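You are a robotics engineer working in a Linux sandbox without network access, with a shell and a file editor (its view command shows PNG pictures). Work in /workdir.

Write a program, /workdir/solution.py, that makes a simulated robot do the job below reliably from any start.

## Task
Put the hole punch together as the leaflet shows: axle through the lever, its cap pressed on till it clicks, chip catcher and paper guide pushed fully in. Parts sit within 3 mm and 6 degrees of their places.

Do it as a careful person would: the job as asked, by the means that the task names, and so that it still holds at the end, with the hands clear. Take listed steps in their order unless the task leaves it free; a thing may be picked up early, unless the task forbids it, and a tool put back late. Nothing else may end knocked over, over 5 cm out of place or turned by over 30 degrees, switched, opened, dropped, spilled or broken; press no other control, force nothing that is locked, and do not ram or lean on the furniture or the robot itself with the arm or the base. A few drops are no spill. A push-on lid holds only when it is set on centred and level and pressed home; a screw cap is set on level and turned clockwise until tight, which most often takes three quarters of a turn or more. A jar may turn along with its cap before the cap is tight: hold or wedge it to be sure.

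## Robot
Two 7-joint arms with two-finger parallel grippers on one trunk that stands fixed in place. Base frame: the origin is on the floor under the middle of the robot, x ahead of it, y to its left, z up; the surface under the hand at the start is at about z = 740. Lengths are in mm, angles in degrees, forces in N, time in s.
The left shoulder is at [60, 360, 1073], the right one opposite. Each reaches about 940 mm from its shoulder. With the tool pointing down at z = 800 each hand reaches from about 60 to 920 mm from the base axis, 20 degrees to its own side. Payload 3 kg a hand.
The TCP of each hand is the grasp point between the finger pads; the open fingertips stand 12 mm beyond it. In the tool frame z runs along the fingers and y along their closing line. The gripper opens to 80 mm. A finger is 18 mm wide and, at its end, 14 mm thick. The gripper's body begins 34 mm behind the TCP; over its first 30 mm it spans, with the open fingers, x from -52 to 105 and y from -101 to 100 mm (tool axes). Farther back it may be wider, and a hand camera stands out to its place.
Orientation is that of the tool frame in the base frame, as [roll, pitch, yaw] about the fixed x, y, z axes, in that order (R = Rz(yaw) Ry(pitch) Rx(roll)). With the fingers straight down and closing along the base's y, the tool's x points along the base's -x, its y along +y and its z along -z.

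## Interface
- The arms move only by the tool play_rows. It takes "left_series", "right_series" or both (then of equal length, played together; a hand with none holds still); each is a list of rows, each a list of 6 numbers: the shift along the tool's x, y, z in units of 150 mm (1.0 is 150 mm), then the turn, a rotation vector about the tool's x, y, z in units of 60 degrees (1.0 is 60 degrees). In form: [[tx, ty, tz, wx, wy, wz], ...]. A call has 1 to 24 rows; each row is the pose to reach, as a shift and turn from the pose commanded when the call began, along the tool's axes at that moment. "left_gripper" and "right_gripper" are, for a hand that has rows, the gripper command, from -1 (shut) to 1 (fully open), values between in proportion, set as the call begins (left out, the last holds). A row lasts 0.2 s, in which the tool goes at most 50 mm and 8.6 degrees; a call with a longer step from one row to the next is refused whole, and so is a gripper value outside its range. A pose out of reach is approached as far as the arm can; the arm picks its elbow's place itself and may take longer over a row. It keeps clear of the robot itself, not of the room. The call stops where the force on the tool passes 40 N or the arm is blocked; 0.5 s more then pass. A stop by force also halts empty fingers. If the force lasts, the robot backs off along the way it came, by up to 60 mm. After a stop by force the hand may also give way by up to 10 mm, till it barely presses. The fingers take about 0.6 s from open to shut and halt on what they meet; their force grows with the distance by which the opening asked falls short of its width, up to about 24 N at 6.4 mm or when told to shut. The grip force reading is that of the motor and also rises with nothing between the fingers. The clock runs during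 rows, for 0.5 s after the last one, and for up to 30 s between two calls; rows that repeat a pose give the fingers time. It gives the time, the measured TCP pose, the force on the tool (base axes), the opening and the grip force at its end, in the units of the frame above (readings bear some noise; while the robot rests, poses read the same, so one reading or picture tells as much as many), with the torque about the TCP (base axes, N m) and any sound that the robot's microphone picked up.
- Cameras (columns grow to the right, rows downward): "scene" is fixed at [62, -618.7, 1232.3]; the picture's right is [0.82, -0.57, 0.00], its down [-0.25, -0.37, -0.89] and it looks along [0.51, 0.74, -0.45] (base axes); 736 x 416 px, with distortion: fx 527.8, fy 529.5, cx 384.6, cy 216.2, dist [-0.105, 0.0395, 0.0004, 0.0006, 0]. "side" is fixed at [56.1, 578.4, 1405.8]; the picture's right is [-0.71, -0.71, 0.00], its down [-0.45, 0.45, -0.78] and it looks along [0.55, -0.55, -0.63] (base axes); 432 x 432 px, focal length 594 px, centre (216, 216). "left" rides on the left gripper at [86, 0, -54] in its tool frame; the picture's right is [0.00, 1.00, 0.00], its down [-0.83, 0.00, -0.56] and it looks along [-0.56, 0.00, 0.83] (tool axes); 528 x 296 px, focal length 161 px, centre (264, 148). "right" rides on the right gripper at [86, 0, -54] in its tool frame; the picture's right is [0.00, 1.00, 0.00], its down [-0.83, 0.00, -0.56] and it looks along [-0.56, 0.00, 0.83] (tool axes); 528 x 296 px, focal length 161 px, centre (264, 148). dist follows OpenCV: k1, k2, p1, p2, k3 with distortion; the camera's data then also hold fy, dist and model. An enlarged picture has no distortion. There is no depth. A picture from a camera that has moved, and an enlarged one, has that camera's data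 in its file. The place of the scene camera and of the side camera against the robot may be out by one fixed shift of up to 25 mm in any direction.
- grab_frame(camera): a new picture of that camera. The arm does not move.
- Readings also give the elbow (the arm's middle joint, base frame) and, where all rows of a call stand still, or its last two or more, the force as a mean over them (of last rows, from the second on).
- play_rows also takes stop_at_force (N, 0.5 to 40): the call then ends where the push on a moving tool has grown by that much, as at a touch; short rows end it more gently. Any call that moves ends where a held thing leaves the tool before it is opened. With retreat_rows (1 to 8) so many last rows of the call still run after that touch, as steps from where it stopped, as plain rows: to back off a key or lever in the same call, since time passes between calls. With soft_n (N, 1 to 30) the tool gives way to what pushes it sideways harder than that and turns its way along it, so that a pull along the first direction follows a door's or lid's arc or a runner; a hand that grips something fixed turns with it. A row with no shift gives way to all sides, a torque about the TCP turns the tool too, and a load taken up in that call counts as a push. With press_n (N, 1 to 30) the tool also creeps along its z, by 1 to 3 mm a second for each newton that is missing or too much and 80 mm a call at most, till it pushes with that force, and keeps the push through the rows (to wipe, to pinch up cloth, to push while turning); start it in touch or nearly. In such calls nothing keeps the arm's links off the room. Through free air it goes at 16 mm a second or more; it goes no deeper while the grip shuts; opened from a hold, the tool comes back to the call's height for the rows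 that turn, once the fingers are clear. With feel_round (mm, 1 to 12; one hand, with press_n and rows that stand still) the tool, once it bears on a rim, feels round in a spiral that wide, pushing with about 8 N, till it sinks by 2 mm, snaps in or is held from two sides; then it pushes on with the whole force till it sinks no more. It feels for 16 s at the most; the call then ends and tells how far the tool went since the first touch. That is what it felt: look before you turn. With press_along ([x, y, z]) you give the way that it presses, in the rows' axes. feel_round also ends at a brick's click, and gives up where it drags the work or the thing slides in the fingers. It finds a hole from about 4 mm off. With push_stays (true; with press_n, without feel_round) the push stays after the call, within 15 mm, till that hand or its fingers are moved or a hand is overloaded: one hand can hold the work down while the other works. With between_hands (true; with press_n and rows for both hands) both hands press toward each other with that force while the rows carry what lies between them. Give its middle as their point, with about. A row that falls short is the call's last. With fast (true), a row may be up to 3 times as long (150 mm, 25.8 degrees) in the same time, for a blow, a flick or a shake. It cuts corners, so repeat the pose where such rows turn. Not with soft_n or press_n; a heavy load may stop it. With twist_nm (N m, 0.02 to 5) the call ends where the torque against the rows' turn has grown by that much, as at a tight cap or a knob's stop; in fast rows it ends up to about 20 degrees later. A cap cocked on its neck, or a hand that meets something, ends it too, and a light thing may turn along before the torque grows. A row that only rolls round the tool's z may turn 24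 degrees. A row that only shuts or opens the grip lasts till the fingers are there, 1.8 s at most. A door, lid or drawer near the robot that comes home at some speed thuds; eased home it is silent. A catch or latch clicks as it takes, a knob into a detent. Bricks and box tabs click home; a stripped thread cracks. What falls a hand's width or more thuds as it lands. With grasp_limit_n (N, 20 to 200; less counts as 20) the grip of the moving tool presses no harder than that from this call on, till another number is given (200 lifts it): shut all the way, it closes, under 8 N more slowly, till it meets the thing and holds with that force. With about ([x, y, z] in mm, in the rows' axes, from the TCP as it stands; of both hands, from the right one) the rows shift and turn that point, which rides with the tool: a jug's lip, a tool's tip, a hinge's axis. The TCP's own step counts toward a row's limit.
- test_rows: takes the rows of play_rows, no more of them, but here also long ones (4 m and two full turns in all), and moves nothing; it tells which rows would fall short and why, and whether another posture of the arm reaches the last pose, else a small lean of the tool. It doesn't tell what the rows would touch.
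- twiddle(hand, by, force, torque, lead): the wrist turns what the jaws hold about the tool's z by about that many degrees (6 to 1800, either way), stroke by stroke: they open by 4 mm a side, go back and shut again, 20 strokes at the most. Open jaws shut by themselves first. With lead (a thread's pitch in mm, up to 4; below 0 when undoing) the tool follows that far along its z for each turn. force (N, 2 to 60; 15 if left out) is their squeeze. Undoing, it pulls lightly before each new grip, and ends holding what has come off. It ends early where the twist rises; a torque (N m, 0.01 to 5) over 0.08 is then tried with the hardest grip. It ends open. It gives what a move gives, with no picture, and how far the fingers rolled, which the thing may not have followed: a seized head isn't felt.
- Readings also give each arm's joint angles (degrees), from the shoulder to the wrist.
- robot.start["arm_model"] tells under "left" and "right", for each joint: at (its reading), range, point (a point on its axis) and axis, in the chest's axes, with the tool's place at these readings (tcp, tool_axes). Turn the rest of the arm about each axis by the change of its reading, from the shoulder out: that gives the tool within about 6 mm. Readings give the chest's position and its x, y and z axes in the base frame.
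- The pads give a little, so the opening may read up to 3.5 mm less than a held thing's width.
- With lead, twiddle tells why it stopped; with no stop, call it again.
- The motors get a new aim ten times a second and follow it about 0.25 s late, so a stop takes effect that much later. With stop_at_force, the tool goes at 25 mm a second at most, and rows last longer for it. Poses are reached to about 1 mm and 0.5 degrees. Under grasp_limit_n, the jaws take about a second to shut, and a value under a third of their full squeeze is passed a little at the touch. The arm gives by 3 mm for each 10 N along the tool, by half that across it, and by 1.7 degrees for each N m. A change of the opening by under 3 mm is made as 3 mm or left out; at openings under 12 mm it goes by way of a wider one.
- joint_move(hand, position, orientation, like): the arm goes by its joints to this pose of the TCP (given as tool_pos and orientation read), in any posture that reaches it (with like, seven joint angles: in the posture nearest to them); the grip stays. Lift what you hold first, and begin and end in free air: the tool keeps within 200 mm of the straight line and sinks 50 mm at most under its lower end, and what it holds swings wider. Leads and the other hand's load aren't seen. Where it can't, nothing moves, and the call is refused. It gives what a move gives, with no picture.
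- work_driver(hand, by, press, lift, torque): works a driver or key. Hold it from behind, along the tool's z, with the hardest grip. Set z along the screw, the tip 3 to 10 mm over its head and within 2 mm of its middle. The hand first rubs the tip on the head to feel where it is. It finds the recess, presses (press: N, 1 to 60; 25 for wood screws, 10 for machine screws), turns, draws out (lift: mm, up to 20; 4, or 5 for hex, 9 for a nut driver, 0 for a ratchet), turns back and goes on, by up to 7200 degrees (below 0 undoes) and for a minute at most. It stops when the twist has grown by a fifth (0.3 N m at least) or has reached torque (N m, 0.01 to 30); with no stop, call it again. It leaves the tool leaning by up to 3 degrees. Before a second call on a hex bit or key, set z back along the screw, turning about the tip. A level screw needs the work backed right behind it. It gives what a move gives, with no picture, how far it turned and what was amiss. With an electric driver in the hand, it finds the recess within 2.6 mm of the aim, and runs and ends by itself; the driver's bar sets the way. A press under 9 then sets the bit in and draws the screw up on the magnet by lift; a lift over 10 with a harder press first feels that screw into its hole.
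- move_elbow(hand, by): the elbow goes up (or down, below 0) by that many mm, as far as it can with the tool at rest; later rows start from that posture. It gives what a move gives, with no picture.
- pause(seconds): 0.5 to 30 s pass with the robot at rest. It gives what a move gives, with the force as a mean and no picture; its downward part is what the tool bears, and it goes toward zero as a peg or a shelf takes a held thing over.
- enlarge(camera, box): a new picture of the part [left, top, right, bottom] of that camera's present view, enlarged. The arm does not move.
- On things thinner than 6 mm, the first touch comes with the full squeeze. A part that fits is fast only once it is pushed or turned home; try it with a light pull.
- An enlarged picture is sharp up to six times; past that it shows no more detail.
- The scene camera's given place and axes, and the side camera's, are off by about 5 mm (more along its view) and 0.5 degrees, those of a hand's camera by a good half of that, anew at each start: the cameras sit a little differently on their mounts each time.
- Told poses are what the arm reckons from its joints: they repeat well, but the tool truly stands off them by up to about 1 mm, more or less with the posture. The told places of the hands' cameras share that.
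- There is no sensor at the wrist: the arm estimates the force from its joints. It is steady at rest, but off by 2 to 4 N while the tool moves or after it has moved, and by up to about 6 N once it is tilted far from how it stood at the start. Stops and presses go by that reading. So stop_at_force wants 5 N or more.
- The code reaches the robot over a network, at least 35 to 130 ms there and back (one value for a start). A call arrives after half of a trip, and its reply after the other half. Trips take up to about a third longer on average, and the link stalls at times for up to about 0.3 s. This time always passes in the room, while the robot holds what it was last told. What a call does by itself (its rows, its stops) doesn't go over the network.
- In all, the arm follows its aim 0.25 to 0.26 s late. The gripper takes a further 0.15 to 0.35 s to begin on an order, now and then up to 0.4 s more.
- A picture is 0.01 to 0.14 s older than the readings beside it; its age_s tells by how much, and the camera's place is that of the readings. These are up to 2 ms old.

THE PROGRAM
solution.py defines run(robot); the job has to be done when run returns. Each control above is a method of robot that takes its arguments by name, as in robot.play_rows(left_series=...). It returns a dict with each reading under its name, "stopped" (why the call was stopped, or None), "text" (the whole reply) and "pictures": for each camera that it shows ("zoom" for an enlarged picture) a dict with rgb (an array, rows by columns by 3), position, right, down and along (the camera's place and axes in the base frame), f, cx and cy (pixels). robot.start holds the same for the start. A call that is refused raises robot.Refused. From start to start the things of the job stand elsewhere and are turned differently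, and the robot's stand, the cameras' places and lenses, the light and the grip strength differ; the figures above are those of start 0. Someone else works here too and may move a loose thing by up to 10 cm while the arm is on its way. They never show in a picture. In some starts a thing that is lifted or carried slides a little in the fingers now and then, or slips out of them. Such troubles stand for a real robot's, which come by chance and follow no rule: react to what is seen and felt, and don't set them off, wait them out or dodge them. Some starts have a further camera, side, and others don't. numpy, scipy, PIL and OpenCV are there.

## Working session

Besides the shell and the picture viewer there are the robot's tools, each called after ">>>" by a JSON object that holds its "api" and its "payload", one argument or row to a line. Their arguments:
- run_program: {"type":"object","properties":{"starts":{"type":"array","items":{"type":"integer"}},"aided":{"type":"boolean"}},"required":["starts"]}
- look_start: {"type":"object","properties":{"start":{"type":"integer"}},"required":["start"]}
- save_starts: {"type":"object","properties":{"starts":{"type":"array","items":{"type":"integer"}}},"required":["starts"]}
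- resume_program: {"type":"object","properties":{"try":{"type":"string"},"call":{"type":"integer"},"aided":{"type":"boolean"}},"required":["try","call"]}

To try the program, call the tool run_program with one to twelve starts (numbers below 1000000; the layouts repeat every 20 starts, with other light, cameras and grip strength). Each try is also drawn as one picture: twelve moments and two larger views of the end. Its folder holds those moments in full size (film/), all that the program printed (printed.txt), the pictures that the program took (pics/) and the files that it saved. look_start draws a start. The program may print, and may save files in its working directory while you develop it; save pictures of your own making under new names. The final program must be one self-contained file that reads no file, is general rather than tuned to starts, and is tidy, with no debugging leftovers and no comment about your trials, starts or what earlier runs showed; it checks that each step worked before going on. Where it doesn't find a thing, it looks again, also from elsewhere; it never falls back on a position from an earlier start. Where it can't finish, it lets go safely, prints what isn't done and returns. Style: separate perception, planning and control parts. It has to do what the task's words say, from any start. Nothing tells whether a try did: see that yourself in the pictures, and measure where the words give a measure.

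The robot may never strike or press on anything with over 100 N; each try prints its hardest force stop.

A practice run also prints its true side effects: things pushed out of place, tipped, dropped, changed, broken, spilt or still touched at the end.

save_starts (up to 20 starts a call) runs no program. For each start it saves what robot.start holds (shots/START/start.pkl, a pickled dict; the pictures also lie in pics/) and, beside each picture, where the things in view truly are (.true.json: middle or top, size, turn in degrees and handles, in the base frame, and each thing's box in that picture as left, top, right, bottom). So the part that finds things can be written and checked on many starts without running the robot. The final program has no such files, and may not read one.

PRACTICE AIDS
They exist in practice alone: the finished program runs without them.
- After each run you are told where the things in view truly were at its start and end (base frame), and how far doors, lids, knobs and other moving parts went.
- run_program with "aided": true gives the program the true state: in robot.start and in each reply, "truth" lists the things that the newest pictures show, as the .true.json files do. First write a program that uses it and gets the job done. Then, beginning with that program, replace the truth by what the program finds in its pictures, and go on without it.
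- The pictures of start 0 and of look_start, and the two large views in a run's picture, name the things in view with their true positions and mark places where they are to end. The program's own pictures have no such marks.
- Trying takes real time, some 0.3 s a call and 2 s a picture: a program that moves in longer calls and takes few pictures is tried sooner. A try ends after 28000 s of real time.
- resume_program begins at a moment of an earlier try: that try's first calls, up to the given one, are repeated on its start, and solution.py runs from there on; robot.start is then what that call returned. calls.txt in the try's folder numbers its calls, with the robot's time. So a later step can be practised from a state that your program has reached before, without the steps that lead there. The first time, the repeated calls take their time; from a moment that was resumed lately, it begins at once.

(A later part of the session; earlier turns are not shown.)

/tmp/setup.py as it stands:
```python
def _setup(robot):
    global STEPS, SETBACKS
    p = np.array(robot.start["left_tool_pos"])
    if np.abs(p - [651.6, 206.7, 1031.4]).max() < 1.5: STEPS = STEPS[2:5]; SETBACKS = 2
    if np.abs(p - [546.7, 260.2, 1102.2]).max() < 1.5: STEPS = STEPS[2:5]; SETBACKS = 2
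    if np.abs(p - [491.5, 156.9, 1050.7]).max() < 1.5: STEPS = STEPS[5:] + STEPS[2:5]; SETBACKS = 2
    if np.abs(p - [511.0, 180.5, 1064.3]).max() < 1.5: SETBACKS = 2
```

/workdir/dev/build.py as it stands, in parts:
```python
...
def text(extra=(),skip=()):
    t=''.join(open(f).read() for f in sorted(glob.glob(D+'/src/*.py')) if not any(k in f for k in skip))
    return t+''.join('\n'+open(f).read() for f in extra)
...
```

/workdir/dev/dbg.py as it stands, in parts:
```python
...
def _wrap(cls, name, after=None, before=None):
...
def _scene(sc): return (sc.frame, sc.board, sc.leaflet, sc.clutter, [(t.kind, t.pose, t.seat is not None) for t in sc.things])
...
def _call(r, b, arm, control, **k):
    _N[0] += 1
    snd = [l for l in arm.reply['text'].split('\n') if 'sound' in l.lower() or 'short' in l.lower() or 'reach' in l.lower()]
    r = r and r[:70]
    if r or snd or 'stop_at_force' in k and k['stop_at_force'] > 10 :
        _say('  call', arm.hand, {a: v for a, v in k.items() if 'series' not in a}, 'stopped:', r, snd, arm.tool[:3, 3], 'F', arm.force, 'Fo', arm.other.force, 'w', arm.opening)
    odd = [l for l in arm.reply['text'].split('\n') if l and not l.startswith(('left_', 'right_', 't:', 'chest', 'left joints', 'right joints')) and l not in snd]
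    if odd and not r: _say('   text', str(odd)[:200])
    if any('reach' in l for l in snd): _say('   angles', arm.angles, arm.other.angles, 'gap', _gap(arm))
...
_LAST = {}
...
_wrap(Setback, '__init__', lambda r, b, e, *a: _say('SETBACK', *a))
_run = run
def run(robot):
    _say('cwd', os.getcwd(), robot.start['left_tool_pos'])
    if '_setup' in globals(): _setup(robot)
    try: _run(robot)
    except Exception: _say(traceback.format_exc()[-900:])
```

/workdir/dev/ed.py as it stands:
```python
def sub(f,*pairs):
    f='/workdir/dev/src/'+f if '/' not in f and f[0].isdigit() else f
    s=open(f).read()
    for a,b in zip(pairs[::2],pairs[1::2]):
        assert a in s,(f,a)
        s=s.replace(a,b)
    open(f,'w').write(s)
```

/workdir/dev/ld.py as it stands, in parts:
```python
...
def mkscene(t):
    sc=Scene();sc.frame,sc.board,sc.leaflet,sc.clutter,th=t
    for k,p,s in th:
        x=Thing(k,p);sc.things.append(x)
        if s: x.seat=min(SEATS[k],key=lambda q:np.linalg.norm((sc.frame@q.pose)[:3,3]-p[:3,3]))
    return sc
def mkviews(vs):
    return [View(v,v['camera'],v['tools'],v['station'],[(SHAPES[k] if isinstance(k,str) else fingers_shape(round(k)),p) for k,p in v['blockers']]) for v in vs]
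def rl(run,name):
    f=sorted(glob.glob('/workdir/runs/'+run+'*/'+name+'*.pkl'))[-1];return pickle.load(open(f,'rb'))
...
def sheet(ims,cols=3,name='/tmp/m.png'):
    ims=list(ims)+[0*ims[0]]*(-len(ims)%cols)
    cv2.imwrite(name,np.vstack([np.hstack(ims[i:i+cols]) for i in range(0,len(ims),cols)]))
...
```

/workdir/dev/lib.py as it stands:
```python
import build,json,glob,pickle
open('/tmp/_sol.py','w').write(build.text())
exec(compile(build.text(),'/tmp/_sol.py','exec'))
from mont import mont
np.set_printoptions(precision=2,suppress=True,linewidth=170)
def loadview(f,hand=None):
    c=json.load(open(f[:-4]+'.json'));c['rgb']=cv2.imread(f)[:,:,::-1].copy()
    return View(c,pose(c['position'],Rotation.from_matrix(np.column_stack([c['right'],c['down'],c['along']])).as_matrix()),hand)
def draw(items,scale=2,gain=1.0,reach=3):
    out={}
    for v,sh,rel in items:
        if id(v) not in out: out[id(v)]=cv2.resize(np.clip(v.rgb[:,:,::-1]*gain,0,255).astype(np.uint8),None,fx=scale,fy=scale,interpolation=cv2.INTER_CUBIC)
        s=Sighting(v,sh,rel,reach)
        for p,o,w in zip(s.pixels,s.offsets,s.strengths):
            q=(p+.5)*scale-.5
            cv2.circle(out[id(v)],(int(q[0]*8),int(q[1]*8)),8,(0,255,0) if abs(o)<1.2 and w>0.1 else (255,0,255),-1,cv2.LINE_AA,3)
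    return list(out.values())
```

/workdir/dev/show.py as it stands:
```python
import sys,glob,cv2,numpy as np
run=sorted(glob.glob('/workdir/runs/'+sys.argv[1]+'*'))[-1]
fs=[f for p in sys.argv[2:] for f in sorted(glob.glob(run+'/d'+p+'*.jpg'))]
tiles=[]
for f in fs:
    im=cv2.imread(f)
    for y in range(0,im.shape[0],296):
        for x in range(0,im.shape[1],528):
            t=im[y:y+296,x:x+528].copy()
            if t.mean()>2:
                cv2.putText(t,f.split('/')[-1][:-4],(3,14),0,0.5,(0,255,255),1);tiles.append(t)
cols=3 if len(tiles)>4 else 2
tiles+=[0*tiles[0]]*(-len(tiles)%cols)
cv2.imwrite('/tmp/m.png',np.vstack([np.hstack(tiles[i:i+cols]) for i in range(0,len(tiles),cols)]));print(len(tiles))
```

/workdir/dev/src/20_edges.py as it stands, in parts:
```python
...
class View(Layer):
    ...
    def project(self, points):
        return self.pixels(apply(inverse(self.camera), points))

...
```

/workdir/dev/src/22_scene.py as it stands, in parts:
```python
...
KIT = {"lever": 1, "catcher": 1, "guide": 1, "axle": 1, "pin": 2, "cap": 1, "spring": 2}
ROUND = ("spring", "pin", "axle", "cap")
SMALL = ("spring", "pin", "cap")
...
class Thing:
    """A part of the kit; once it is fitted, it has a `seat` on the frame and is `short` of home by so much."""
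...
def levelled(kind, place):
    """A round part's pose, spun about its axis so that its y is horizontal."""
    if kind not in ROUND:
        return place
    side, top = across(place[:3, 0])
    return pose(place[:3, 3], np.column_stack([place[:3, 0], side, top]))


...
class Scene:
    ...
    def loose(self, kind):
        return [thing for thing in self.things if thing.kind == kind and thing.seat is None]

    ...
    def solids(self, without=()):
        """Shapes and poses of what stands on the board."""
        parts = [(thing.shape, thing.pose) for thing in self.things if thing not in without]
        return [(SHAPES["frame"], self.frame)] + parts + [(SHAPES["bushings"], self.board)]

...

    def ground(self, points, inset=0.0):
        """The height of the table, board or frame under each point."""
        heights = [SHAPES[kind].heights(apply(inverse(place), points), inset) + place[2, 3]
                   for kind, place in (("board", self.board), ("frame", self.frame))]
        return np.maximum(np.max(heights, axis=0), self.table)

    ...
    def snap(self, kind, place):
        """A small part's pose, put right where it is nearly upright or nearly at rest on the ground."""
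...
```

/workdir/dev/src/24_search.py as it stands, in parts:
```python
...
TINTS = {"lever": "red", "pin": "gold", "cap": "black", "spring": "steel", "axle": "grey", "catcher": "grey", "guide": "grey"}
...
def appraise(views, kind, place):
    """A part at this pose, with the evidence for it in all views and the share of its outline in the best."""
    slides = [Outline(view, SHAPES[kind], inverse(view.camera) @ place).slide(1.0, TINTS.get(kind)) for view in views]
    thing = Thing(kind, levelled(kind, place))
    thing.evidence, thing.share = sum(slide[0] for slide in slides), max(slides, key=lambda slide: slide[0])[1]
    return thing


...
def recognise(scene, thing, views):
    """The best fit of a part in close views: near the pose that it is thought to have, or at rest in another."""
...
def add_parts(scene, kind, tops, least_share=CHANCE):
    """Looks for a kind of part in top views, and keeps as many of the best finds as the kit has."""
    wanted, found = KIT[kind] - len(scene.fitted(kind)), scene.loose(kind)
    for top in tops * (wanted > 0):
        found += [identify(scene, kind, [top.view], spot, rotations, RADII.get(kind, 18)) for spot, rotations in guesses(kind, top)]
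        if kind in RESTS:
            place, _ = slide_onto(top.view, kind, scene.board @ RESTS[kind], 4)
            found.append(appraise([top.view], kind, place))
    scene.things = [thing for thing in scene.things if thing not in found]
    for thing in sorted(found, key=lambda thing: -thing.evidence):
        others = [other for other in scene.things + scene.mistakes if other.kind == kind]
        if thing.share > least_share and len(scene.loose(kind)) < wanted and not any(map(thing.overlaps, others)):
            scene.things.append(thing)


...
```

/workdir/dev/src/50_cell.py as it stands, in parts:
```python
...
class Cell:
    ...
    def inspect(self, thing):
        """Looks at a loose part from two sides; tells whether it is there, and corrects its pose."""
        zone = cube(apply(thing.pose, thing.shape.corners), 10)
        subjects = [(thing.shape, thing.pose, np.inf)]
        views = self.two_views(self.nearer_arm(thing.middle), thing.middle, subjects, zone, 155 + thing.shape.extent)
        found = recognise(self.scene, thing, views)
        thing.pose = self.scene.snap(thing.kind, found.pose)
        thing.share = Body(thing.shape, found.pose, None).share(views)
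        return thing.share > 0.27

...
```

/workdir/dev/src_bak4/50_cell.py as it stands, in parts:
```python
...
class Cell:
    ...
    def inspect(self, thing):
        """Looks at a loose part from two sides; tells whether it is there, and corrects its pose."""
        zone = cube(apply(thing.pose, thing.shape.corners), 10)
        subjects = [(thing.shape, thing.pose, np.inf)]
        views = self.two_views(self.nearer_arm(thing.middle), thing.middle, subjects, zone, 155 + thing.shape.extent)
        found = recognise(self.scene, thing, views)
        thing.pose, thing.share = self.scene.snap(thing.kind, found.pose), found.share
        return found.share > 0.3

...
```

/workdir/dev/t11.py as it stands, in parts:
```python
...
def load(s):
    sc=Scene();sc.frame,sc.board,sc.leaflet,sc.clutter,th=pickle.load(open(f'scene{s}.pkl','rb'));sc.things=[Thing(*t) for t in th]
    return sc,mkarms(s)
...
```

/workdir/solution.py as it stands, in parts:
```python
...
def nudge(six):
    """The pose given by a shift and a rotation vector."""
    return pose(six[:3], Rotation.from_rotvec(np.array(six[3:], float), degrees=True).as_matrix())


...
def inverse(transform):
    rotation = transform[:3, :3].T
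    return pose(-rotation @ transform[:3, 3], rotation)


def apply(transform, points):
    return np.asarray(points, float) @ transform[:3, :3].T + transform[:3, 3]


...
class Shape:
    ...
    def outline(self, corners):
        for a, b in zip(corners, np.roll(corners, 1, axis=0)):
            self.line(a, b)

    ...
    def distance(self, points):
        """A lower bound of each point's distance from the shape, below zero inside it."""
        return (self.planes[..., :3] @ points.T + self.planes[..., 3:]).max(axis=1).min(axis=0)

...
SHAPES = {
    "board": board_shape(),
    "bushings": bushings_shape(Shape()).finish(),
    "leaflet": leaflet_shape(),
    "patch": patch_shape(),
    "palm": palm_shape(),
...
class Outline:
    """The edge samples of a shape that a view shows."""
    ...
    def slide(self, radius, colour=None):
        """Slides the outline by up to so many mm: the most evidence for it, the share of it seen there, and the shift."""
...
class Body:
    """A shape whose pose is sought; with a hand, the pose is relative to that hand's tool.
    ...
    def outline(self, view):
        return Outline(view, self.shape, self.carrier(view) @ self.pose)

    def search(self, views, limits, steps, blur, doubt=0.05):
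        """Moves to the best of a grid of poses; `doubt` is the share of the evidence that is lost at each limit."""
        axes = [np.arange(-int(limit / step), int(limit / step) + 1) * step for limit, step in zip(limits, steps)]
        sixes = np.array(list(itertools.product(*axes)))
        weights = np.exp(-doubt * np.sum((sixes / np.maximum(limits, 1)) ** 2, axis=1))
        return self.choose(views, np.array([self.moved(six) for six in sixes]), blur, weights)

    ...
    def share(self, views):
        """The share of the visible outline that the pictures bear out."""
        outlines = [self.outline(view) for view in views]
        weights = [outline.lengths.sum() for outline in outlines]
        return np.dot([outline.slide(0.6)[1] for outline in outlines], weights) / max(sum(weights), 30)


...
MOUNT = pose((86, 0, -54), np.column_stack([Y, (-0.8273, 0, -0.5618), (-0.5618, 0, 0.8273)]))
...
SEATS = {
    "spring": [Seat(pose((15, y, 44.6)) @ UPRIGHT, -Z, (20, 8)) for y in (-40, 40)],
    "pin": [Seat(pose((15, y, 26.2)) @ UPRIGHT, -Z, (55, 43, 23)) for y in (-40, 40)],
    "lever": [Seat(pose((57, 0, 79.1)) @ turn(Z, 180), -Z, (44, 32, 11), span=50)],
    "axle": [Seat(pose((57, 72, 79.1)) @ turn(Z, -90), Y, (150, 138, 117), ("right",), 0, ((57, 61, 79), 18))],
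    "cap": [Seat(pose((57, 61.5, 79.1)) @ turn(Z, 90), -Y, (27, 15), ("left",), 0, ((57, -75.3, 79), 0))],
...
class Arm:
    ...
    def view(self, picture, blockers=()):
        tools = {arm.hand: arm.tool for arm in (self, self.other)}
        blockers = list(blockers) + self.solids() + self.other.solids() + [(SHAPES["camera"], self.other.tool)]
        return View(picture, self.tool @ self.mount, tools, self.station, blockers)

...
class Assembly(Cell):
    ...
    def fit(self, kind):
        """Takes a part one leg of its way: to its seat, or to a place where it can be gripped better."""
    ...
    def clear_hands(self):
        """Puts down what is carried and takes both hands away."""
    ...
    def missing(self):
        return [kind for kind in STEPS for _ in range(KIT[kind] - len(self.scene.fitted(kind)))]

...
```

View /tmp/m.png

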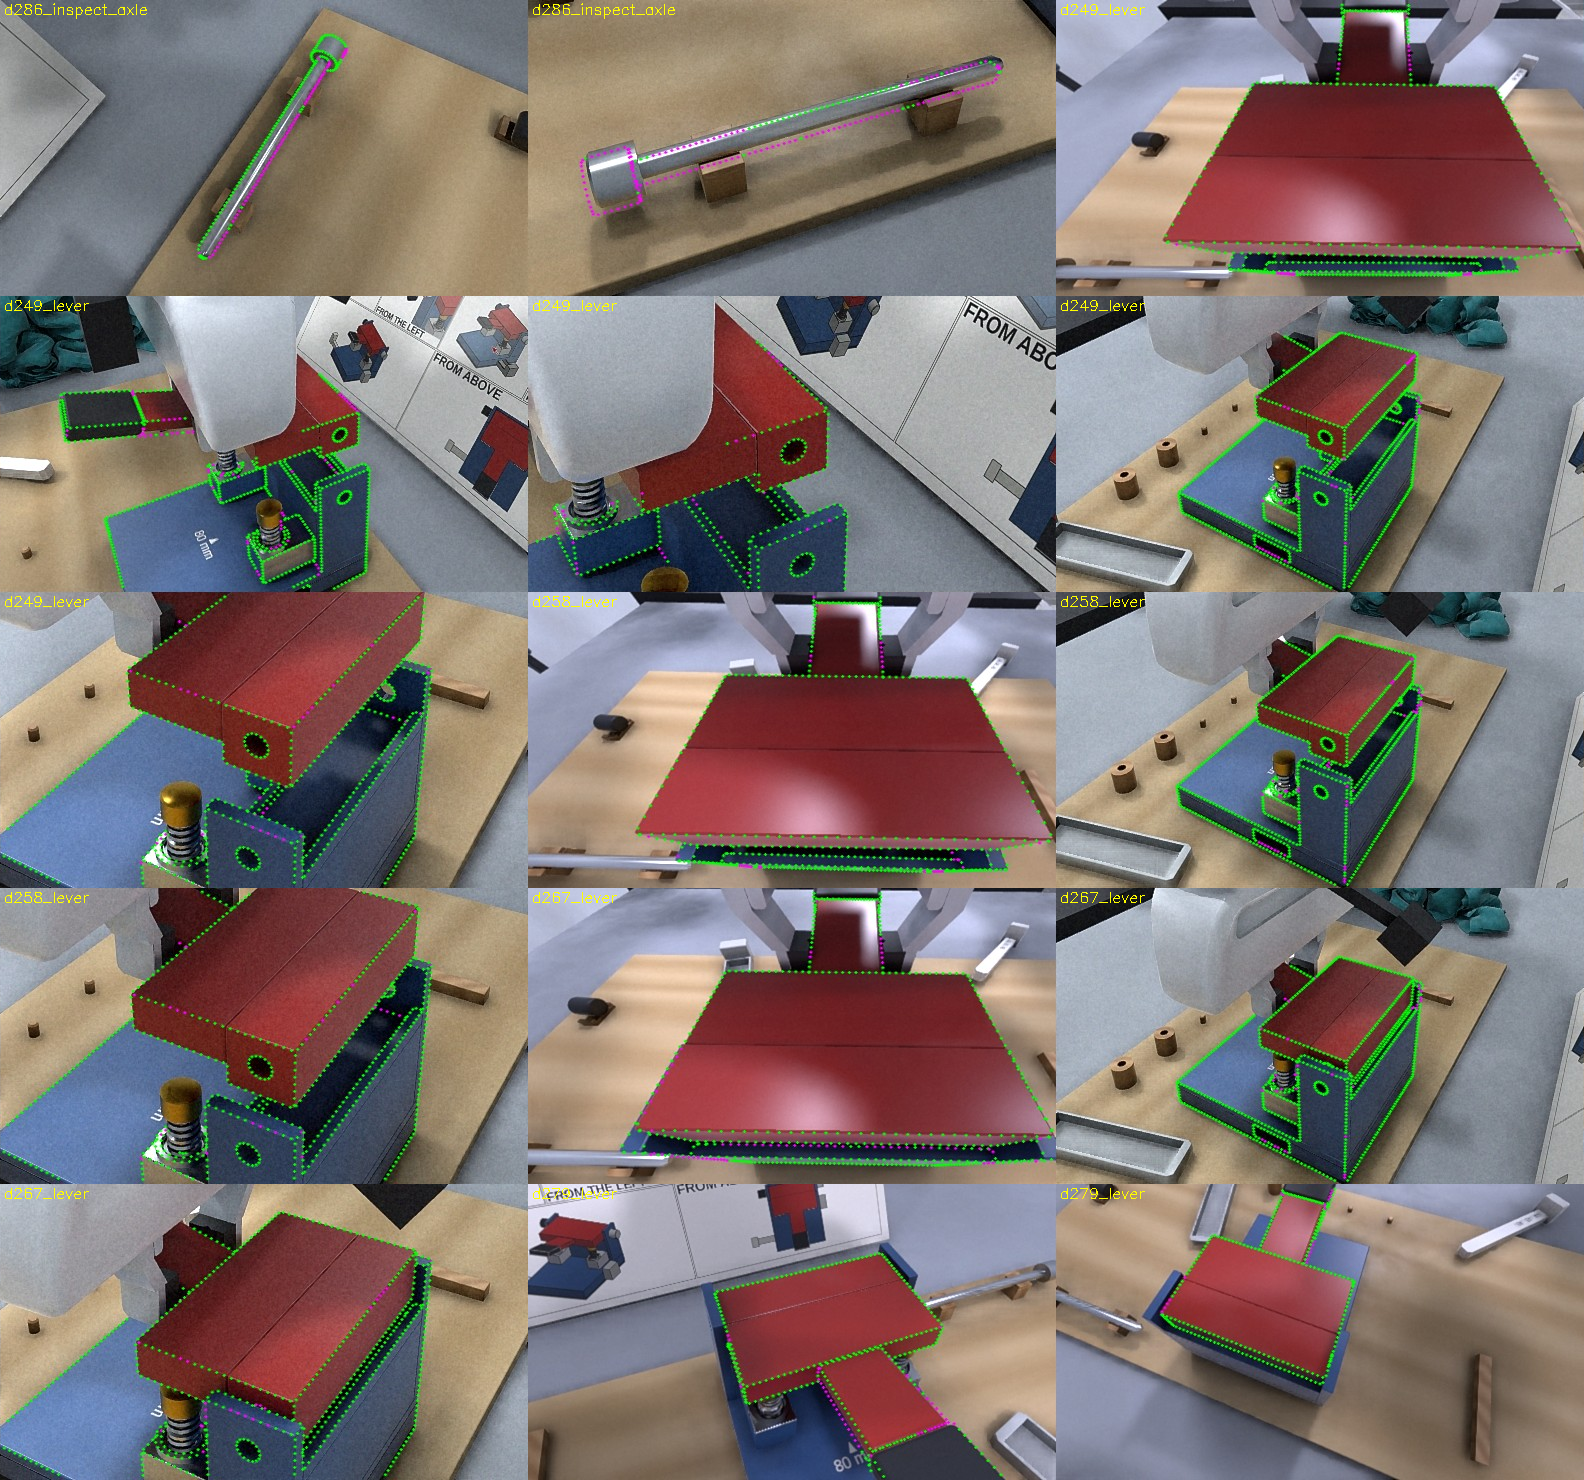

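```bash
cd /workdir/dev; export OMP_NUM_THREADS=1 OPENBLAS_NUM_THREADS=1
python3 - <<'E'
from ed import sub
sub('24_search.py','''    """A part at this pose, with the evidence for it in all views and the share of its outline in the best."""
    slides = [Outline(view, SHAPES[kind], inverse(view.camera) @ place).slide(1.0, TINTS.get(kind)) for view in views]
    thing = Thing(kind, levelled(kind, place))
    thing.evidence, thing.share = sum(slide[0] for slide in slides), max(slides, key=lambda slide: slide[0])[1]
    return thing
''','''    """A part at this pose, with the evidence for it in the views and the share of its outline that they bear out."""
    outlines = [Outline(view, SHAPES[kind], inverse(view.camera) @ place) for view in views]
    evidence, shares = np.array([outline.slide(1.0, TINTS.get(kind))[:2] for outline in outlines]).T
    lengths = [outline.lengths.sum() for outline in outlines]
    thing = Thing(kind, levelled(kind, place))
    thing.evidence, thing.share = evidence.sum(), shares @ lengths / max(sum(lengths), 30)
    return thing
''',
'''        if thing.share > least_share and len(scene.loose(kind)) < wanted and not any(map(thing.overlaps, others)):
            scene.things.append(thing)''','''        plausible = thing.share > least_share and not any(map(thing.overlaps, others)) and scene.has_room_for(thing)
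        if plausible and len(scene.loose(kind)) < wanted:
            scene.things.append(thing)''')
sub('22_scene.py','''    def ground(self''','''    def has_room_for(self, thing):
        """Whether a loose part at its pose would be outside the frame and the larger parts."""
        skin = apply(thing.pose, thing.shape.skin())
        small = [other for other in self.things if other is thing or KIT_ORDER[other.kind] > KIT_ORDER[thing.kind]]
        return all(np.mean(shape.distance(apply(inverse(place), skin)) < -1.5) < 0.15
                   for shape, place in self.solids(small)[:-1])

    def ground(self''')
sub('22_scene.py','ROUND = (','KIT_ORDER = {kind: rank for rank, kind in enumerate(KIT)}\nROUND = (')
sub('50_cell.py','''        thing.pose = self.scene.snap(thing.kind, found.pose)
        thing.share = Body(thing.shape, found.pose, None).share(views)
        return thing.share > 0.27''','''        thing.pose, thing.share = self.scene.snap(thing.kind, found.pose), found.share
        return found.share > 0.27 and self.scene.has_room_for(thing)''')
sub('dbg.py',"if l and not l.startswith(('left_',","if l and not l.startswith(('stops so far', 'left_',",
"_run = run\n","""def _checkpoint(r, b, c, t):
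    pickle.dump(dict(scene=_scene(c.scene), mounts=[a.mount for a in c.arms], start=_LAST['start']), open('c%03d_%s.pkl' % (_N[0], t.kind), 'wb'))
_wrap(Assembly, 'secure', _checkpoint)
def _restore(r, b, c, robot):
    _LAST['start'] = {k: robot.start[k] for k in ('arm_model', 'chest position', 'chest axes')}
    if '_CHECK' in globals():
        sc = c.scene; sc.frame, sc.board, sc.leaflet, sc.clutter, th = _CHECK['scene']
        for k, p, s in th:
            x = Thing(k, p); sc.things.append(x)
            if s: x.seat = min(SEATS[k], key=lambda q: np.linalg.norm((sc.frame @ q.pose)[:3, 3] - p[:3, 3]))
        for a, m in zip(c.arms, _CHECK['mounts']): a.mount = m
        _N[0] = _CHECK['call']
        if _CHECK.get('quick'):
            w = c.work
            def work():
                c.work = w
                for _ in range(3 * len(c.missing())):
                    if c.missing(): c.fit(c.missing()[0])
                c.clear_hands()
            c.work = work
_wrap(Assembly, '__init__', _restore)
_run = run
""","    if '_setup' in globals(): _setup(robot)\n","    if '_setup' in globals(): _setup(robot)\n    if '_CHECK' in globals(): robot.start.update(_CHECK['start'])\n")
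E
cat > rs.py <<'E'
# python3 rs.py RUN CHECKPOINT [code] -> debug solution that resumes from a checkpoint; prints the call to resume at
import sys,pickle,build,glob,base64,zlib
run=glob.glob('/workdir/runs/'+sys.argv[1])[0]
f=glob.glob(run+'/c'+sys.argv[2]+'*.pkl')[0];c=pickle.load(open(f,'rb'));n=int(sys.argv[2])
calls=[l.split() for l in open(run+'/calls.txt')]
c['call']=max(int(l[0]) for l in calls if l[0].isdigit() and int(l[0])<=n and l[3] in('play_rows','joint_move'));c['quick']=True
open('/tmp/setup.py','w').write('import base64,zlib\n_CHECK=pickle.loads(zlib.decompress(base64.b64decode(%r)))\n'%base64.b64encode(zlib.compress(pickle.dumps(c)))+'\n'.join(sys.argv[3:])+'\n')
open('../solution.py','w').write(build.text(['dbg.py','/tmp/setup.py']));print('resume',run.split('/')[-1],'at',c['call'])
E
python3 - <<'E'
from ld import *
import re
d=rl('016_start17','v279');st=pickle.load(open('../shots/17/start.pkl','rb'))
ms=[MOUNT@nudge(np.array(re.search(r'\[([^\[]*)\]$',l.strip()).group(1).split(),float)) for l in open('../runs/016_start17/trace.txt') if 'mount' in l]
pickle.dump(dict(scene=d['scene'],mounts=ms,start={k:st[k] for k in('arm_model','chest position','chest axes')}),open('../runs/016_start17/c279_lever.pkl','wb'))
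d=rl('016_start17','v286');vs=mkviews(d['views']);sc=mkscene(d['scene'])
t=recognise(sc,Thing('axle',d['before']),vs);print(t.middle,t.share,t.evidence,sc.has_room_for(t))
E
python3 rs.py 016_start17 279 'SETBACKS=2'; sed -n 270,282p ../runs/016_start17/calls.txt
```

```text
[ 704.56 -141.97  765.31] 0.42076481348877853 154.23184749670997 True
resume 016_start17 at 278
270 485.9 s play_rows
271 487.8 s play_rows
272 489.4 s play_rows
273 491.2 s play_rows
274 496.3 s play_rows
275 499.8 s play_rows
276 499.9 s enlarge
277 505.3 s play_rows
278 506.3 s play_rows
279 506.4 s enlarge
280 510.2 s play_rows
281 516.4 s play_rows
282 517.2 s play_rows
```

```bash
cd /workdir; tail -c 300 solution.py; ls runs | tail -5
```

```text
f9oS9DY/t3L3OycVitt1rz3l5A+sUn/99LG/m3/06IFFJffUv7P+dz8Merd87/TDFkw/Wv31Kz//xqdPzdwU9Hb6dZIeM9t+ujs3LTX0cvGvX171zDt/2xpMm1Lp/zD+US7Xxu8YNjVucY/GtoN2qMFqvJ/7k/60/5KgMdHydvvboZUruw8rfkxc0Xzi0siKxc2LI0tKeqcf9YO3/I+qrz/pvw0drLY3/SZvdU9gNuz+wa/fY6qLfk9ftLCpqXfeUVO7ZyxbuXjR9b1dK2f9NxoKjbc=')))
SETBACKS=2
015_start2
016_start0
016_start1
016_start17
016_start9
```

>>> {"api": "resume_program", "payload": {
  "try": "016_start17",
  "call": 278
}}

```text
start 17: the program ran to its end; ended at 867 s after 192 calls; force stops 0; side effects: none; picture: runs/017_start17/film.png
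truly, at the start (base frame, mm): return spring middle [527.0, 93.0, 758.0], turned 101.0 degrees; punch pin middle [480.0, 104.0, 754.0], turned 40.0 degrees; return spring middle [500.0, 63.0, 758.0], turned -90.0 degrees; punch pin middle [515.0, -207.0, 754.0], turned 53.0 degrees; punch lever middle [665.0, 208.0, 771.0], turned 29.0 degrees; lever axle middle [704.0, -141.0, 766.0], turned -180.0 degrees; chip catcher middle [540.0, -88.0, 761.0], turned -165.0 degrees; paper guide middle [470.0, 235.0, 762.0], turned -43.0 degrees; axle cap middle [579.0, -219.0, 761.0], turned 146.0 degrees; punch frame middle [630.0, 35.0, 795.0], turned -90.0 degrees; punch kit board middle [600.0, 35.0, 754.0], turned -90.0 degrees; teal t-shirt middle [562.0, 477.0, 784.0], its own corners (two of the hem, then the upper outer ends) [[570.0, 383.0, 743.0], [544.0, 487.0, 742.0], [691.0, 397.0, 752.0], [503.0, 408.0, 741.0]], the middle of its top edge [594.0, 587.0, 744.0], 12% lying open
truly, at the end (base frame, mm): return spring middle [649.0, 82.0, 803.0], turned -92.0 degrees; punch pin middle [654.0, 3.0, 798.0], turned 87.0 degrees; return spring middle [654.0, 3.0, 803.0], turned -52.0 degrees; punch pin middle [649.0, 83.0, 798.0], turned 68.0 degrees; punch lever middle [630.0, 42.0, 837.0], turned -87.0 degrees; lever axle middle [694.0, 37.0, 826.0], turned -177.0 degrees; chip catcher middle [540.0, -88.0, 761.0], turned -165.0 degrees; paper guide middle [470.0, 235.0, 762.0], turned -43.0 degrees; axle cap middle [693.0, 120.0, 757.0], turned -1.0 degrees; punch frame middle [636.0, 41.0, 795.0], turned -87.0 degrees; punch kit board middle [600.0, 35.0, 754.0], turned -90.0 degrees; hole punch leaflet middle [910.0, 97.0, 873.0], turned -88.0 degrees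; teal t-shirt middle [562.0, 477.0, 784.0], its own corners (two of the hem, then the upper outer ends) [[570.0, 383.0, 743.0], [544.0, 487.0, 742.0], [691.0, 397.0, 752.0], [503.0, 408.0, 741.0]], the middle of its top edge [594.0, 587.0, 744.0], 12% lying open
Setback: the axle does not go in.
Setback: the cap is not on its seat.
Not done: cap, catcher, guide
```

```bash
cd /workdir/dev; cut -c1-250 ../runs/017_start17/trace.txt; ls ../runs/017_start17/*.jpg | xargs -n1 basename | tr '\n' ' '
```

```text
[0|374] cwd /workdir/runs/017_start17 [630.5, 68.9, 952.3]
[281|381]   face right [ 752 -159  910] lean13@160 yaw160 q[   5   49   14   68   -3   74 -143] d[10 -8  4] gap 519
[284|387]   face right [ 701 -133  918] lean2@120 yaw-60 q[ 41  35 -26  95  20  55  67] d[-24  17 -10] gap 438
[285|388] inspect axle True [ 704.64 -142.02  765.36] axis [-0. -1.  0.] share 0.42
[285|389] plan axle right 1.2 [ 704 -215  767] lean0@-90 yaw90 -> [686 -39 829] lean0@90 yaw90 g[146.2   0.    2. ] short 0
[289|395]   share axle 0.30 [704.56 -64.51 765.32  -0.03  -0.03 -90.07]
[293|397]   reach left [ 0.29 -0.22 -0.89 -0.4  -0.33 -0.17] F [ 1.7 -0.6  1.5]
[294|399]   shut right 16.9 33.6
[300|412]   face left [727   4 932] lean28@-140 yaw-140 q[  24   63   -5   40   29   92 -122] d[-15  13  -3] gap 90
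[304|421]   face left [720  28 922] lean34@-121 yaw60 q[ 34  52 -25  67  54  81  59] d[-33  24  -8] gap 94
[306|422]   share frame 0.50 [630.01  36.11 748.72   0.01  -0.11  -0.12]
[306|422]   slid False
[306|422]   share axle 0.40 in hand [-144.15   -0.02    1.56    1.      0.     -0.  ]
[306|422] measure dframe [ 1.16  0.83  0.81  0.03 -0.08  0.01] dload [ 2.33  0.04 -1.79 -0.01  0.18  0.02] part [ 55.8  -81.41  79.78   0.    -1.     0.  ]
[309|425]   reach left [-0.6  -1.07  0.34 -0.    0.11 -0.03] F [ 0.3 -1.4  2.6]
[312|428]   reach left [ 0.5   0.64 -0.06  0.1  -0.09 -0.03] F [ 1.5 -1.3  0.9]
[315|430]   share frame 0.57 [630.36  36.38 748.81   0.01   0.01  -0.16]
[315|430]   slid False
[315|430]   share axle 0.44 in hand [-146.89    0.01    4.87    1.      0.     -0.02]
[315|430] measure dframe [ 0.1  -0.65  0.37 -0.04  0.08 -0.11] dload [-2.78 -0.03  1.45  0.01  0.74 -0.02] part [ 56.2  -63.04  75.75   0.    -1.     0.01]
[318|433]   reach left [-0.11  0.28 -0.61 -0.19 -0.29  0.34] F [ 1.7 -0.4  2. ]
[319|435]   call right {'stop_at_force': 8} stopped: stopped in row 6 (right hand): the force on the tool changed by as muc [] [ 687.2 -168.9  831.3] F [-0.7 -0.8  1.5] Fo [-1.5 -0.2  0.3] w 16.9
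[319|435]   reach left [12.39 -0.38 -0.81  0.1  -0.19  0.14] F [-0.7 -0.8  1.5]
[319|435] SETBACK the axle does not go in
[321|441]   straighten left q[ 36 -31 -38 136 -24  84 -15] d[-40 -16  16] gap 509
[345|469]   share frame 0.47 [632.72  37.05 747.87  -0.02   0.     1.47]
[345|481] survey [632.72  37.05 747.88   0.     0.     1.47] catcher[542 -88 761] 0.46 guide[472 234 761] 0.51 axle[ 706 -143  766] 0.46 cap[ 580 -220  762] 0.51
[348|495]   face left [673 123 921] lean28@-120 yaw-120 q[ -12   37   32   96   10   59 -110] d[ 23 -15   9] gap 507
[350|499]   face left [606 112 920] lean28@-40 yaw-40 q[  7  16  20 133  23   5 -38] d[ 6 -8  6] gap 407
[351|500]   share frame 0.50 [631.21  37.16 748.71  -0.02   0.11   1.32]
[351|500]   share pin 0.50 [645.51  77.71 775.06   0.83 -89.55   1.24]
[351|500] examine pin short 0.2 share 0.50 [ 0.19  0.21 -0.18 -0.    0.34  0.24]
[352|503]   face left [604  81 943] lean28@-20 yaw-20 q[ 45  15 -17 132   0   6   9] d[-12  15 -11] gap 353
[354|506]   face left [650  86 953] lean13@-81 yaw-80 q[ 16  22   7 109  12  43 -66] d[0 0 0] gap 414
[355|506]   share frame 0.48 [631.24  36.88 748.17  -0.01   0.07   1.4 ]
[355|506]   share lever 0.49 [ 687.61   39.02  827.72    1.5    -0.06 -178.54]
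[355|506] examine lever short -0.6 share 0.49 [ 0.7  -0.75  0.52  0.04  1.03  0.05]
[358|513]   face right [ 753 -159  911] lean13@159 yaw161 q[   9   49    9   67    1   75 -146] d[ 4 -3  2] gap 516
[361|519]   face right [ 701 -134  919] lean2@120 yaw-60 q[ 46  37 -32  94  25  56  64] d[-31  22 -13] gap 432
[362|520] inspect axle True [ 706.12 -146.41  765.66] axis [-0. -1. -0.] share 0.43
[362|521] plan axle right 1.3 [ 706 -221  773] lean11@90 yaw90 -> [690 -38 834] lean11@91 yaw91 g[148.2   0.    7. ] short 0
[366|527]   share axle 0.34 [705.88 -68.92 765.71   0.03   0.03 -90.21]
[370|530]   reach left [-0.3  -0.56  0.17  0.04  0.09  0.19] F [ 0.7 -1.4  2.1]
[371|531]   shut right 17.0 34.7
[376|540]   face left [ 539  -28 1001] lean28@-1 yaw-0 q[ 13  10  28 123 -44  33  75] d[19 -5  3] gap 47
[379|543]   call left {} stopped: None ['left hand out of reach, approached as far as the arm can: row 3 (row 3: the arm would meet the other arm; short by 8.0 mm and 3.0 degrees)'] [554.6 -23.4 994.9] F [-0.7  0.6  0.2] Fo [ 1.6 -1.3 -0.5] w 79.8
[379|543]    angles [ 11.1  12.6  28.3 121.6 -37.9  31.4  72.6] [ 10.9  36.1   2.9 104.3  15.6  38.  -90.4] gap 46
[379|543]   MISS left [148.95 119.27  12.98  -0.96 -51.09  58.34] [-0.7  0.6  0.2] q[ 11  13  28 122 -38  31  73] d[22 -8  5] gap 46
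[382|552]   face left [702  37 923] lean34@-100 yaw80 q[10 38 12 90 34 51 79] d[ 5 -3  2] gap 138
[384|553]   share frame 0.49 [631.73  38.44 748.84  -0.01   0.02   1.33]
[384|553]   slid False
[384|553]   share axle 0.32 in hand [-142.61   -0.45   34.78    0.98    0.     -0.2 ]
[384|553] measure dframe [ 0.52  1.69  0.82 -0.02  0.04 -0.07] dload [ 1.08 -0.02 -0.83  0.06 -0.    0.16] part [ 57.35 -81.41  79.28  -0.    -1.    -0.  ]
[387|556]   reach left [-0.9  -0.3  -0.63 -0.07 -0.07 -0.36] F [-0.3 -0.7  0.8]
[393|561]   share frame 0.55 [631.54  38.69 748.85  -0.02   0.02   1.47]
[393|561]   slid False
[393|561]   share axle 0.44 in hand [-142.46   -0.34   35.38    0.98    0.     -0.2 ]
[393|561] measure dframe [-0.28  0.01  0.14  0.   -0.01  0.19] dload [-0.02 -0.02 -0.09  0.01  0.28 -0.06] part [ 57.46 -66.66  78.39  -0.    -1.     0.  ]
[396|564]   reach left [ 1.08 -0.15  0.05  0.15  0.01  0.27] F [ 1.9 -2.   0.8]
[402|570]   share frame 0.55 [631.3   38.64 748.8    0.01   0.04   1.52]
[402|570]   slid False
[402|571]   share axle 0.33 in hand [-142.58   -0.47   35.68    0.98    0.     -0.2 ]
[402|571] measure dframe [-0.26 -0.11 -0.1   0.04  0.03 -0.01] dload [-0.16  0.    0.17  0.01  0.05  0.05] part [ 57.61 -44.39  79.05  -0.    -1.     0.  ]
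[405|575]   reach left [-0.75 -0.22 -0.52  0.17  0.   -0.17] F [ 0.2 -0.3  0.6]
[411|587]   reach left [-0.32 -0.36 -0.75 -0.25 -0.3   0.09] F [-1.5 -0.1 -0.4]
[411|587]   touch left [686 115 834] lean30@-88 yaw-89 [-1.5 -0.1 -0.4] q[-19  46  39 106   6  29 -84] d[ 25 -31  19] gap 194
[412|592]   call right {'stop_at_force': 17.0} stopped: None [] [690.1 -40.6 833.7] F [ 0.4 -2.2  1.9] Fo [-1.4 -0.2 -0.4] w 17.0
[413|603]   call right {'stop_at_force': 27.0} stopped: stopped in row 23 (right hand): the force on the tool changed by as mu [] [693.9 -23.  834. ] F [ 1.5 -2.2 -1. ] Fo [-0.7  1.2  0. ] w 17.0
[418|619]   face right [637 -27 931] lean28@0 yaw-0 q[ 71  30 -41 119   7  15  32] d[-37  45 -32] gap 307
[420|622]   face right [686 -51 941] lean13@80 yaw80 q[ 26  30  -2  97  16  46 -66] d[-9  6 -4] gap 400
[421|623]   share frame 0.40 [633.92  47.73 748.6    0.03   0.04   2.34]
[421|623]   share axle 0.40 [688.   121.84 827.93   0.22   0.3  -87.65]
[421|623] examine axle short 0.1 share 0.40 [ 0.12 -0.    0.24  0.    0.3   0.01]
[422|627]   face right [ 571 -224  858] lean13@20 yaw20 q[ 34  16 -16 140  23  12 -23] d[-19  20 -15] gap 443
[425|632]   face right [ 590 -216  858] lean13@-160 yaw-160 q[   8   24    7  117   -5   51 -181] d[ 3 -1  1] gap 490
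[426|634] inspect cap True [ 578.37 -219.31  761.21] axis [ 0.01 -1.    0.01] share 0.42
[426|634] plan cap left 1.5 [ 578 -223  769] lean1@-90 yaw-90 -> [688 124 835] lean0@92 yaw92 g[12.4  0.   8. ] short 0
[431|643]   share cap 0.37 [ 578.46 -212.21  761.13   -0.41   -0.41  -89.65]
[435|646]   reach left [ 0.14 -0.24  0.54 -0.1  -0.18  0.05] F [-1.2  0.1 -0.4]
[436|647]   shut left 17.0 33.8
[442|663]   call right {} stopped: None ['right hand out of reach, approached as far as the arm can: row 13 (row 13: the arm would meet the other arm; short by 7.0 mm and 1.0 degrees)'] [ 571.9   23.5 1003.3] F [ 1.  -1.2  1.5] Fo [ 0.3  0.  -0.6] w 
[442|663]    angles [ 19.6  11.6  17.  125.   -5.1  16.9   0.4] [ 16.5  37.3   2.1 101.4  -1.9  41.5 112.5] gap 43
[442|663]   MISS right [ 3.12 -4.42 -4.3   0.19  0.9   0.35] [ 1.  -1.2  1.5] q[ 20  12  17 125  -5  17   0] d[10 -6  4] gap 43
[442|663]   face right [ 572   24 1003] lean27@40 yaw40 q[ 20  12  17 125  -5  17   0] d[10 -6  4] gap 43
[444|666]   face right [ 613   -4 1000] lean29@60 yaw60 q[  2  17  31 120  14  22 -42] d[ 19 -11   8] gap 73
[445|667]   share frame 0.44 [633.82  46.86 748.19   0.01   0.02   2.94]
[445|667]   slid False
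[445|667]   share cap 0.25 in hand [12.25  0.    7.65 -1.   -0.   -0.03]
[445|667] measure dframe [-0.37 -0.18 -0.1   0.02  0.03  0.33] dload [ 0.23 -0.02 -0.18  0.02 -1.75  0.11] part [57.26 88.48 78.48 -0.    1.    0.03]
[448|670]   reach left [-0.2   0.32  0.55 -0.1  -0.03 -0.02] F [-0.6  0.6 -0.4]
[451|673]   share frame 0.44 [633.38  47.44 748.01   0.02   0.01   2.47]
[451|673]   slid False
[451|673]   share cap 0.14 in hand [11.25  0.04  6.37 -1.   -0.01  0.05]
[451|673] measure dframe [-0.29 -0.15  0.33  0.02 -0.02 -0.28] dload [-1.54  0.   -0.33 -0.01  4.34  0.18] part [56.6  77.86 80.32 -0.    1.   -0.08]
[454|676]   reach left [ 0.55  0.43 -0.1  -0.24 -0.07 -0.33] F [-0.4  0.8 -0.6]
[455|678]   shut right 0.0 26.1
[459|689]   reach left [ 0.36 -0.15 -0.49  0.27  0.3   0.06] F [ 2.4 -7.8  1.6]
[459|689]   touch right [694 -42 828] lean50@92 yaw92 [ 2.4 -7.8  1.6] q[ -20   59   47   98   22   30 -103] d[ 26 -34  17] gap 53
[460|692]   call left {'stop_at_force': 17.0} stopped: None [] [687.8 132.7 834.6] F [-1.9  9.3 -0.1] Fo [ 1.4 -9.3  1.5] w 17.0
[461|703]   call left {'stop_at_force': 27.0} stopped: stopped in row 20 (left hand): the force on the tool changed by as muc [] [688.5 116.7 834.3] F [-0.5  1.6 -0.3] Fo [ 0.9 -4.5  2.3] w 16.6
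[467|719]   face left [712 123 941] lean13@179 yaw-180 q[  -9   49   42   74  -25   80 -148] d[ 37 -26  13] gap 453
[469|722]   face left [683 146 941] lean13@-80 yaw-80 q[-12  28  31 107  -3  43 -62] d[ 26 -17  11] gap 483
[470|723]   share frame 0.54 [636.08  40.73 748.67  -0.11  -0.03   3.26]
[470|723]   share cap 0.05 [688.67 112.3  827.52  -0.93   0.84  92.98]
[470|723] SETBACK the cap is not on its seat
[470|723] examine cap short 6.8 share 0.05 [ 6.82  0.39 -0.15  0.    1.01 -0.27]
d285_inspect_axle.jpg d289_axle.jpg d306_axle.jpg d315_axle.jpg d351_pin.jpg d355_lever.jpg d362_inspect_axle.jpg d366_axle.jpg d384_axle.jpg d393_axle.jpg d402_axle.jpg d421_axle.jpg d426_inspect_cap.jpg d431_cap.jpg d445_cap.jpg d451_cap.jpg d470_cap.jpg 
```

```bash
cd /workdir/dev; python3 show.py 017_start17 306 315 421 445 451
```

```text
15
```

View /tmp/m.png

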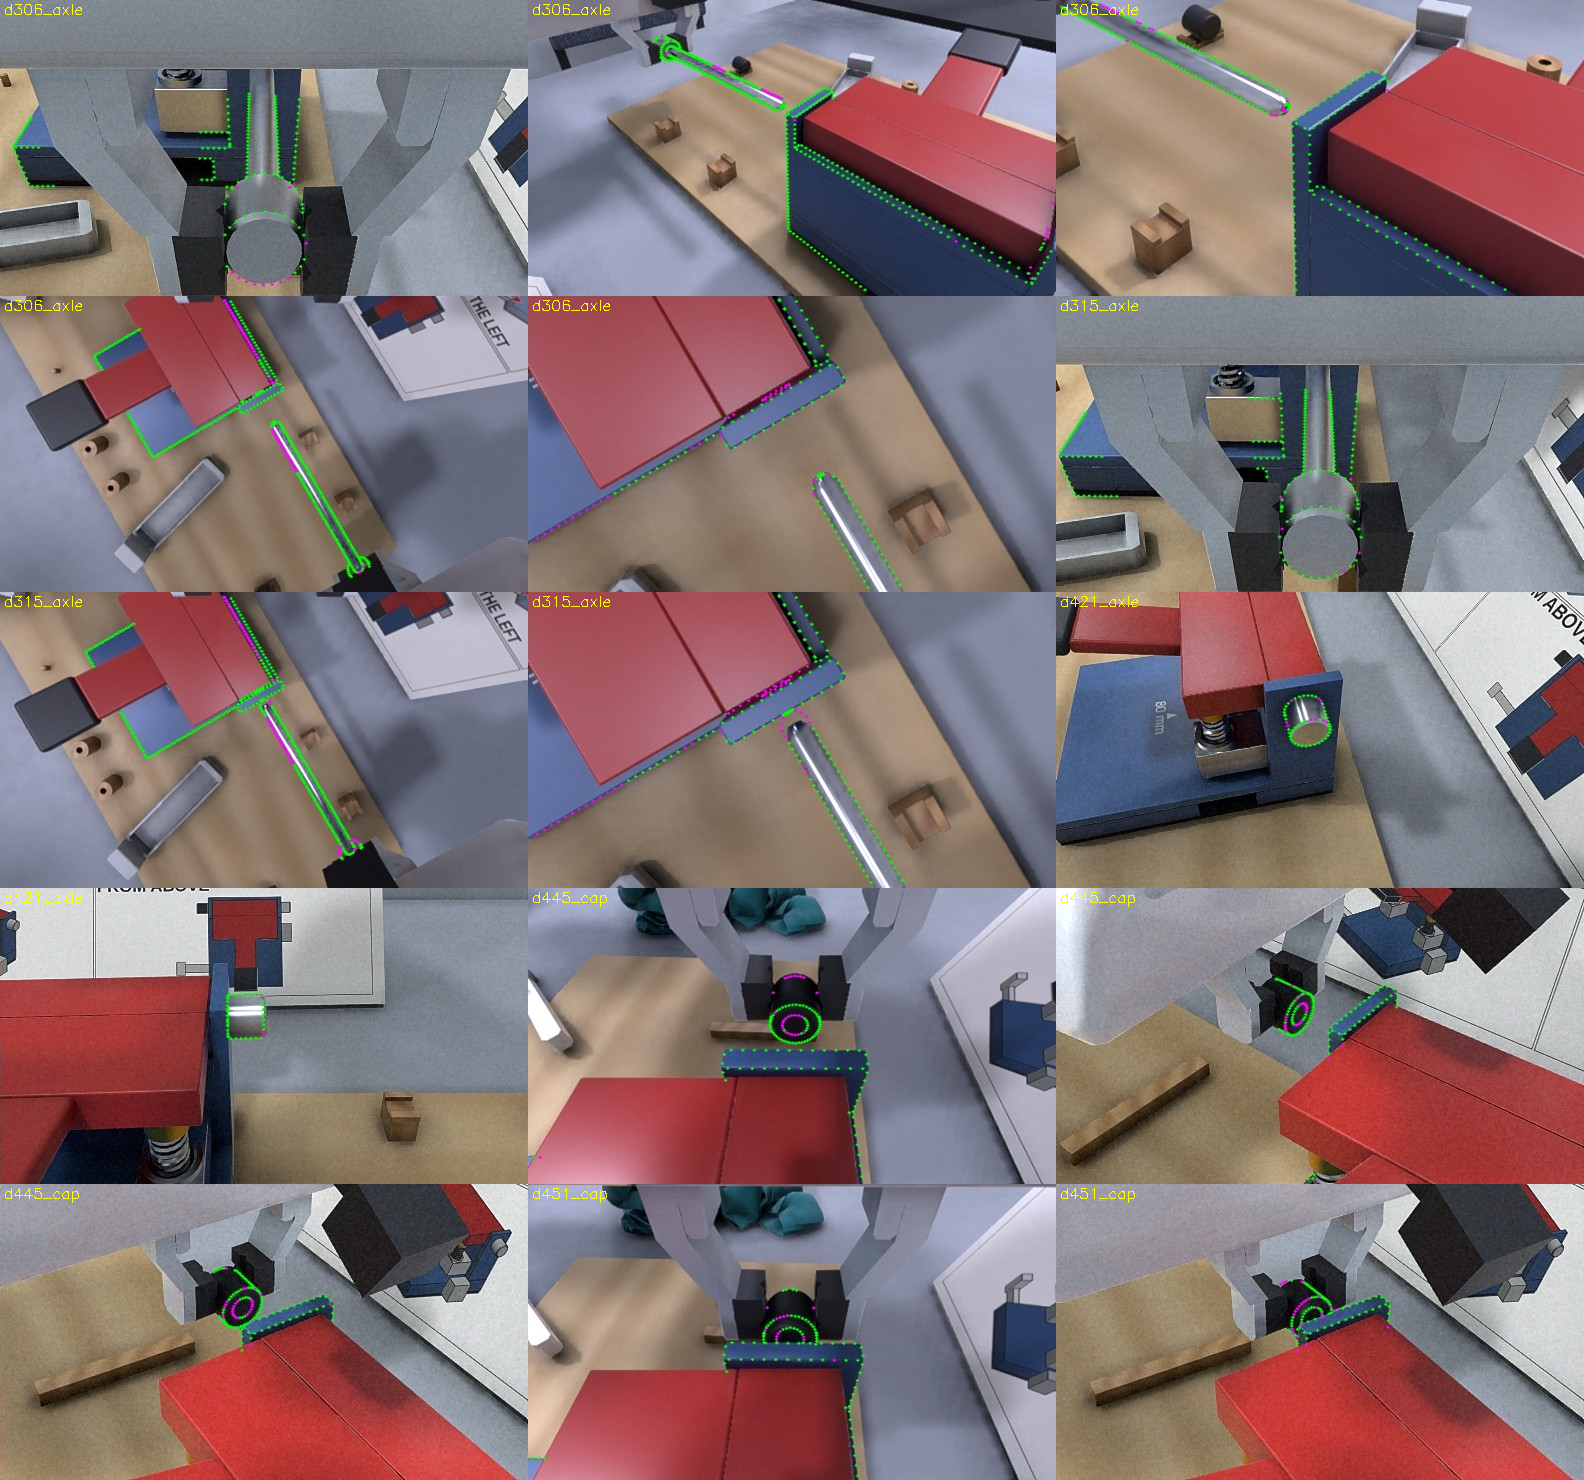

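```bash
cd /workdir/dev; cat t20.py | head -20; python3 - <<'E'
from ld import *
ims=[]
def crop(v,c,half):
    p=v.project(np.array([c]))[0];s=v.focal/np.linalg.norm(c-v.camera[:3,3])*half
    M=np.array([[s/150,0,p[0]-s],[0,s/150,p[1]-s]]);im=cv2.warpAffine(v.rgb,M,(300,300),flags=cv2.WARP_INVERSE_MAP|cv2.INTER_CUBIC)
    return (255*np.clip(im/120,0,1)**0.55).astype(np.uint8)[::-1,::-1,::-1]
d=rl('017_start17','v426');vs=mkviews(d['views'])
for v in vs: ims.append(crop(v,apply(d['after'],(9,0,0)),20));print(v.camera[:3,3])
for n in('v445','v451'):
    d=rl('017_start17',n);vs=mkviews(d['views'])
    for v in vs: ims.append(crop(v,apply(v.tools['left']@d['load'],(9,0,0)),22))
d=rl('017_start17','v470');vs=mkviews(d['views'])
for v in vs: ims.append(crop(v,apply(d['frame'],(57,66,79)),25))
sheet(ims,5)
E
```

```text
from ld import *
def crop(v,c,half,size=330):
    p=v.project(c[None])[0]; sc=v.focal/apply(inverse(v.camera),c)[2]; h=half*sc
    M=np.array([[2*h/size,0,p[0]-h],[0,2*h/size,p[1]-h]])
    im=cv2.warpAffine(np.clip(v.rgb[:,:,::-1]*min(2.5,130/v.rgb.mean()),0,255).astype(np.uint8),M,(size,size),flags=cv2.INTER_CUBIC|cv2.WARP_INVERSE_MAP)
    im=im[::-1,::-1].copy(); cv2.putText(im,'%.1f'%sc,(3,14),0,.5,(0,255,255)); return im
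if __name__=='__main__':
    ims=[]
    for run,n in (('015_start17','v044'),('015_start11','v188')):
        d=rl(run,n)
        ims+=[crop(v,apply(d['after'],SHAPES['spring'].middle),16) for v in mkviews(d['views'])]
    for run,ns in (('015_start17',('v061','v069')),('015_start11',('v248','v256'))):
        for n in ns:
            d=rl(run,n);vs=mkviews(d['views'])
            ims+=[crop(v,apply(v.tools[d['hand']]@d['load'],SHAPES['spring'].middle),20) for v in vs]
    sheet(ims,5)
[ 680.11 -185.21  896.68]
[ 481.05 -254.83  895.69]
```

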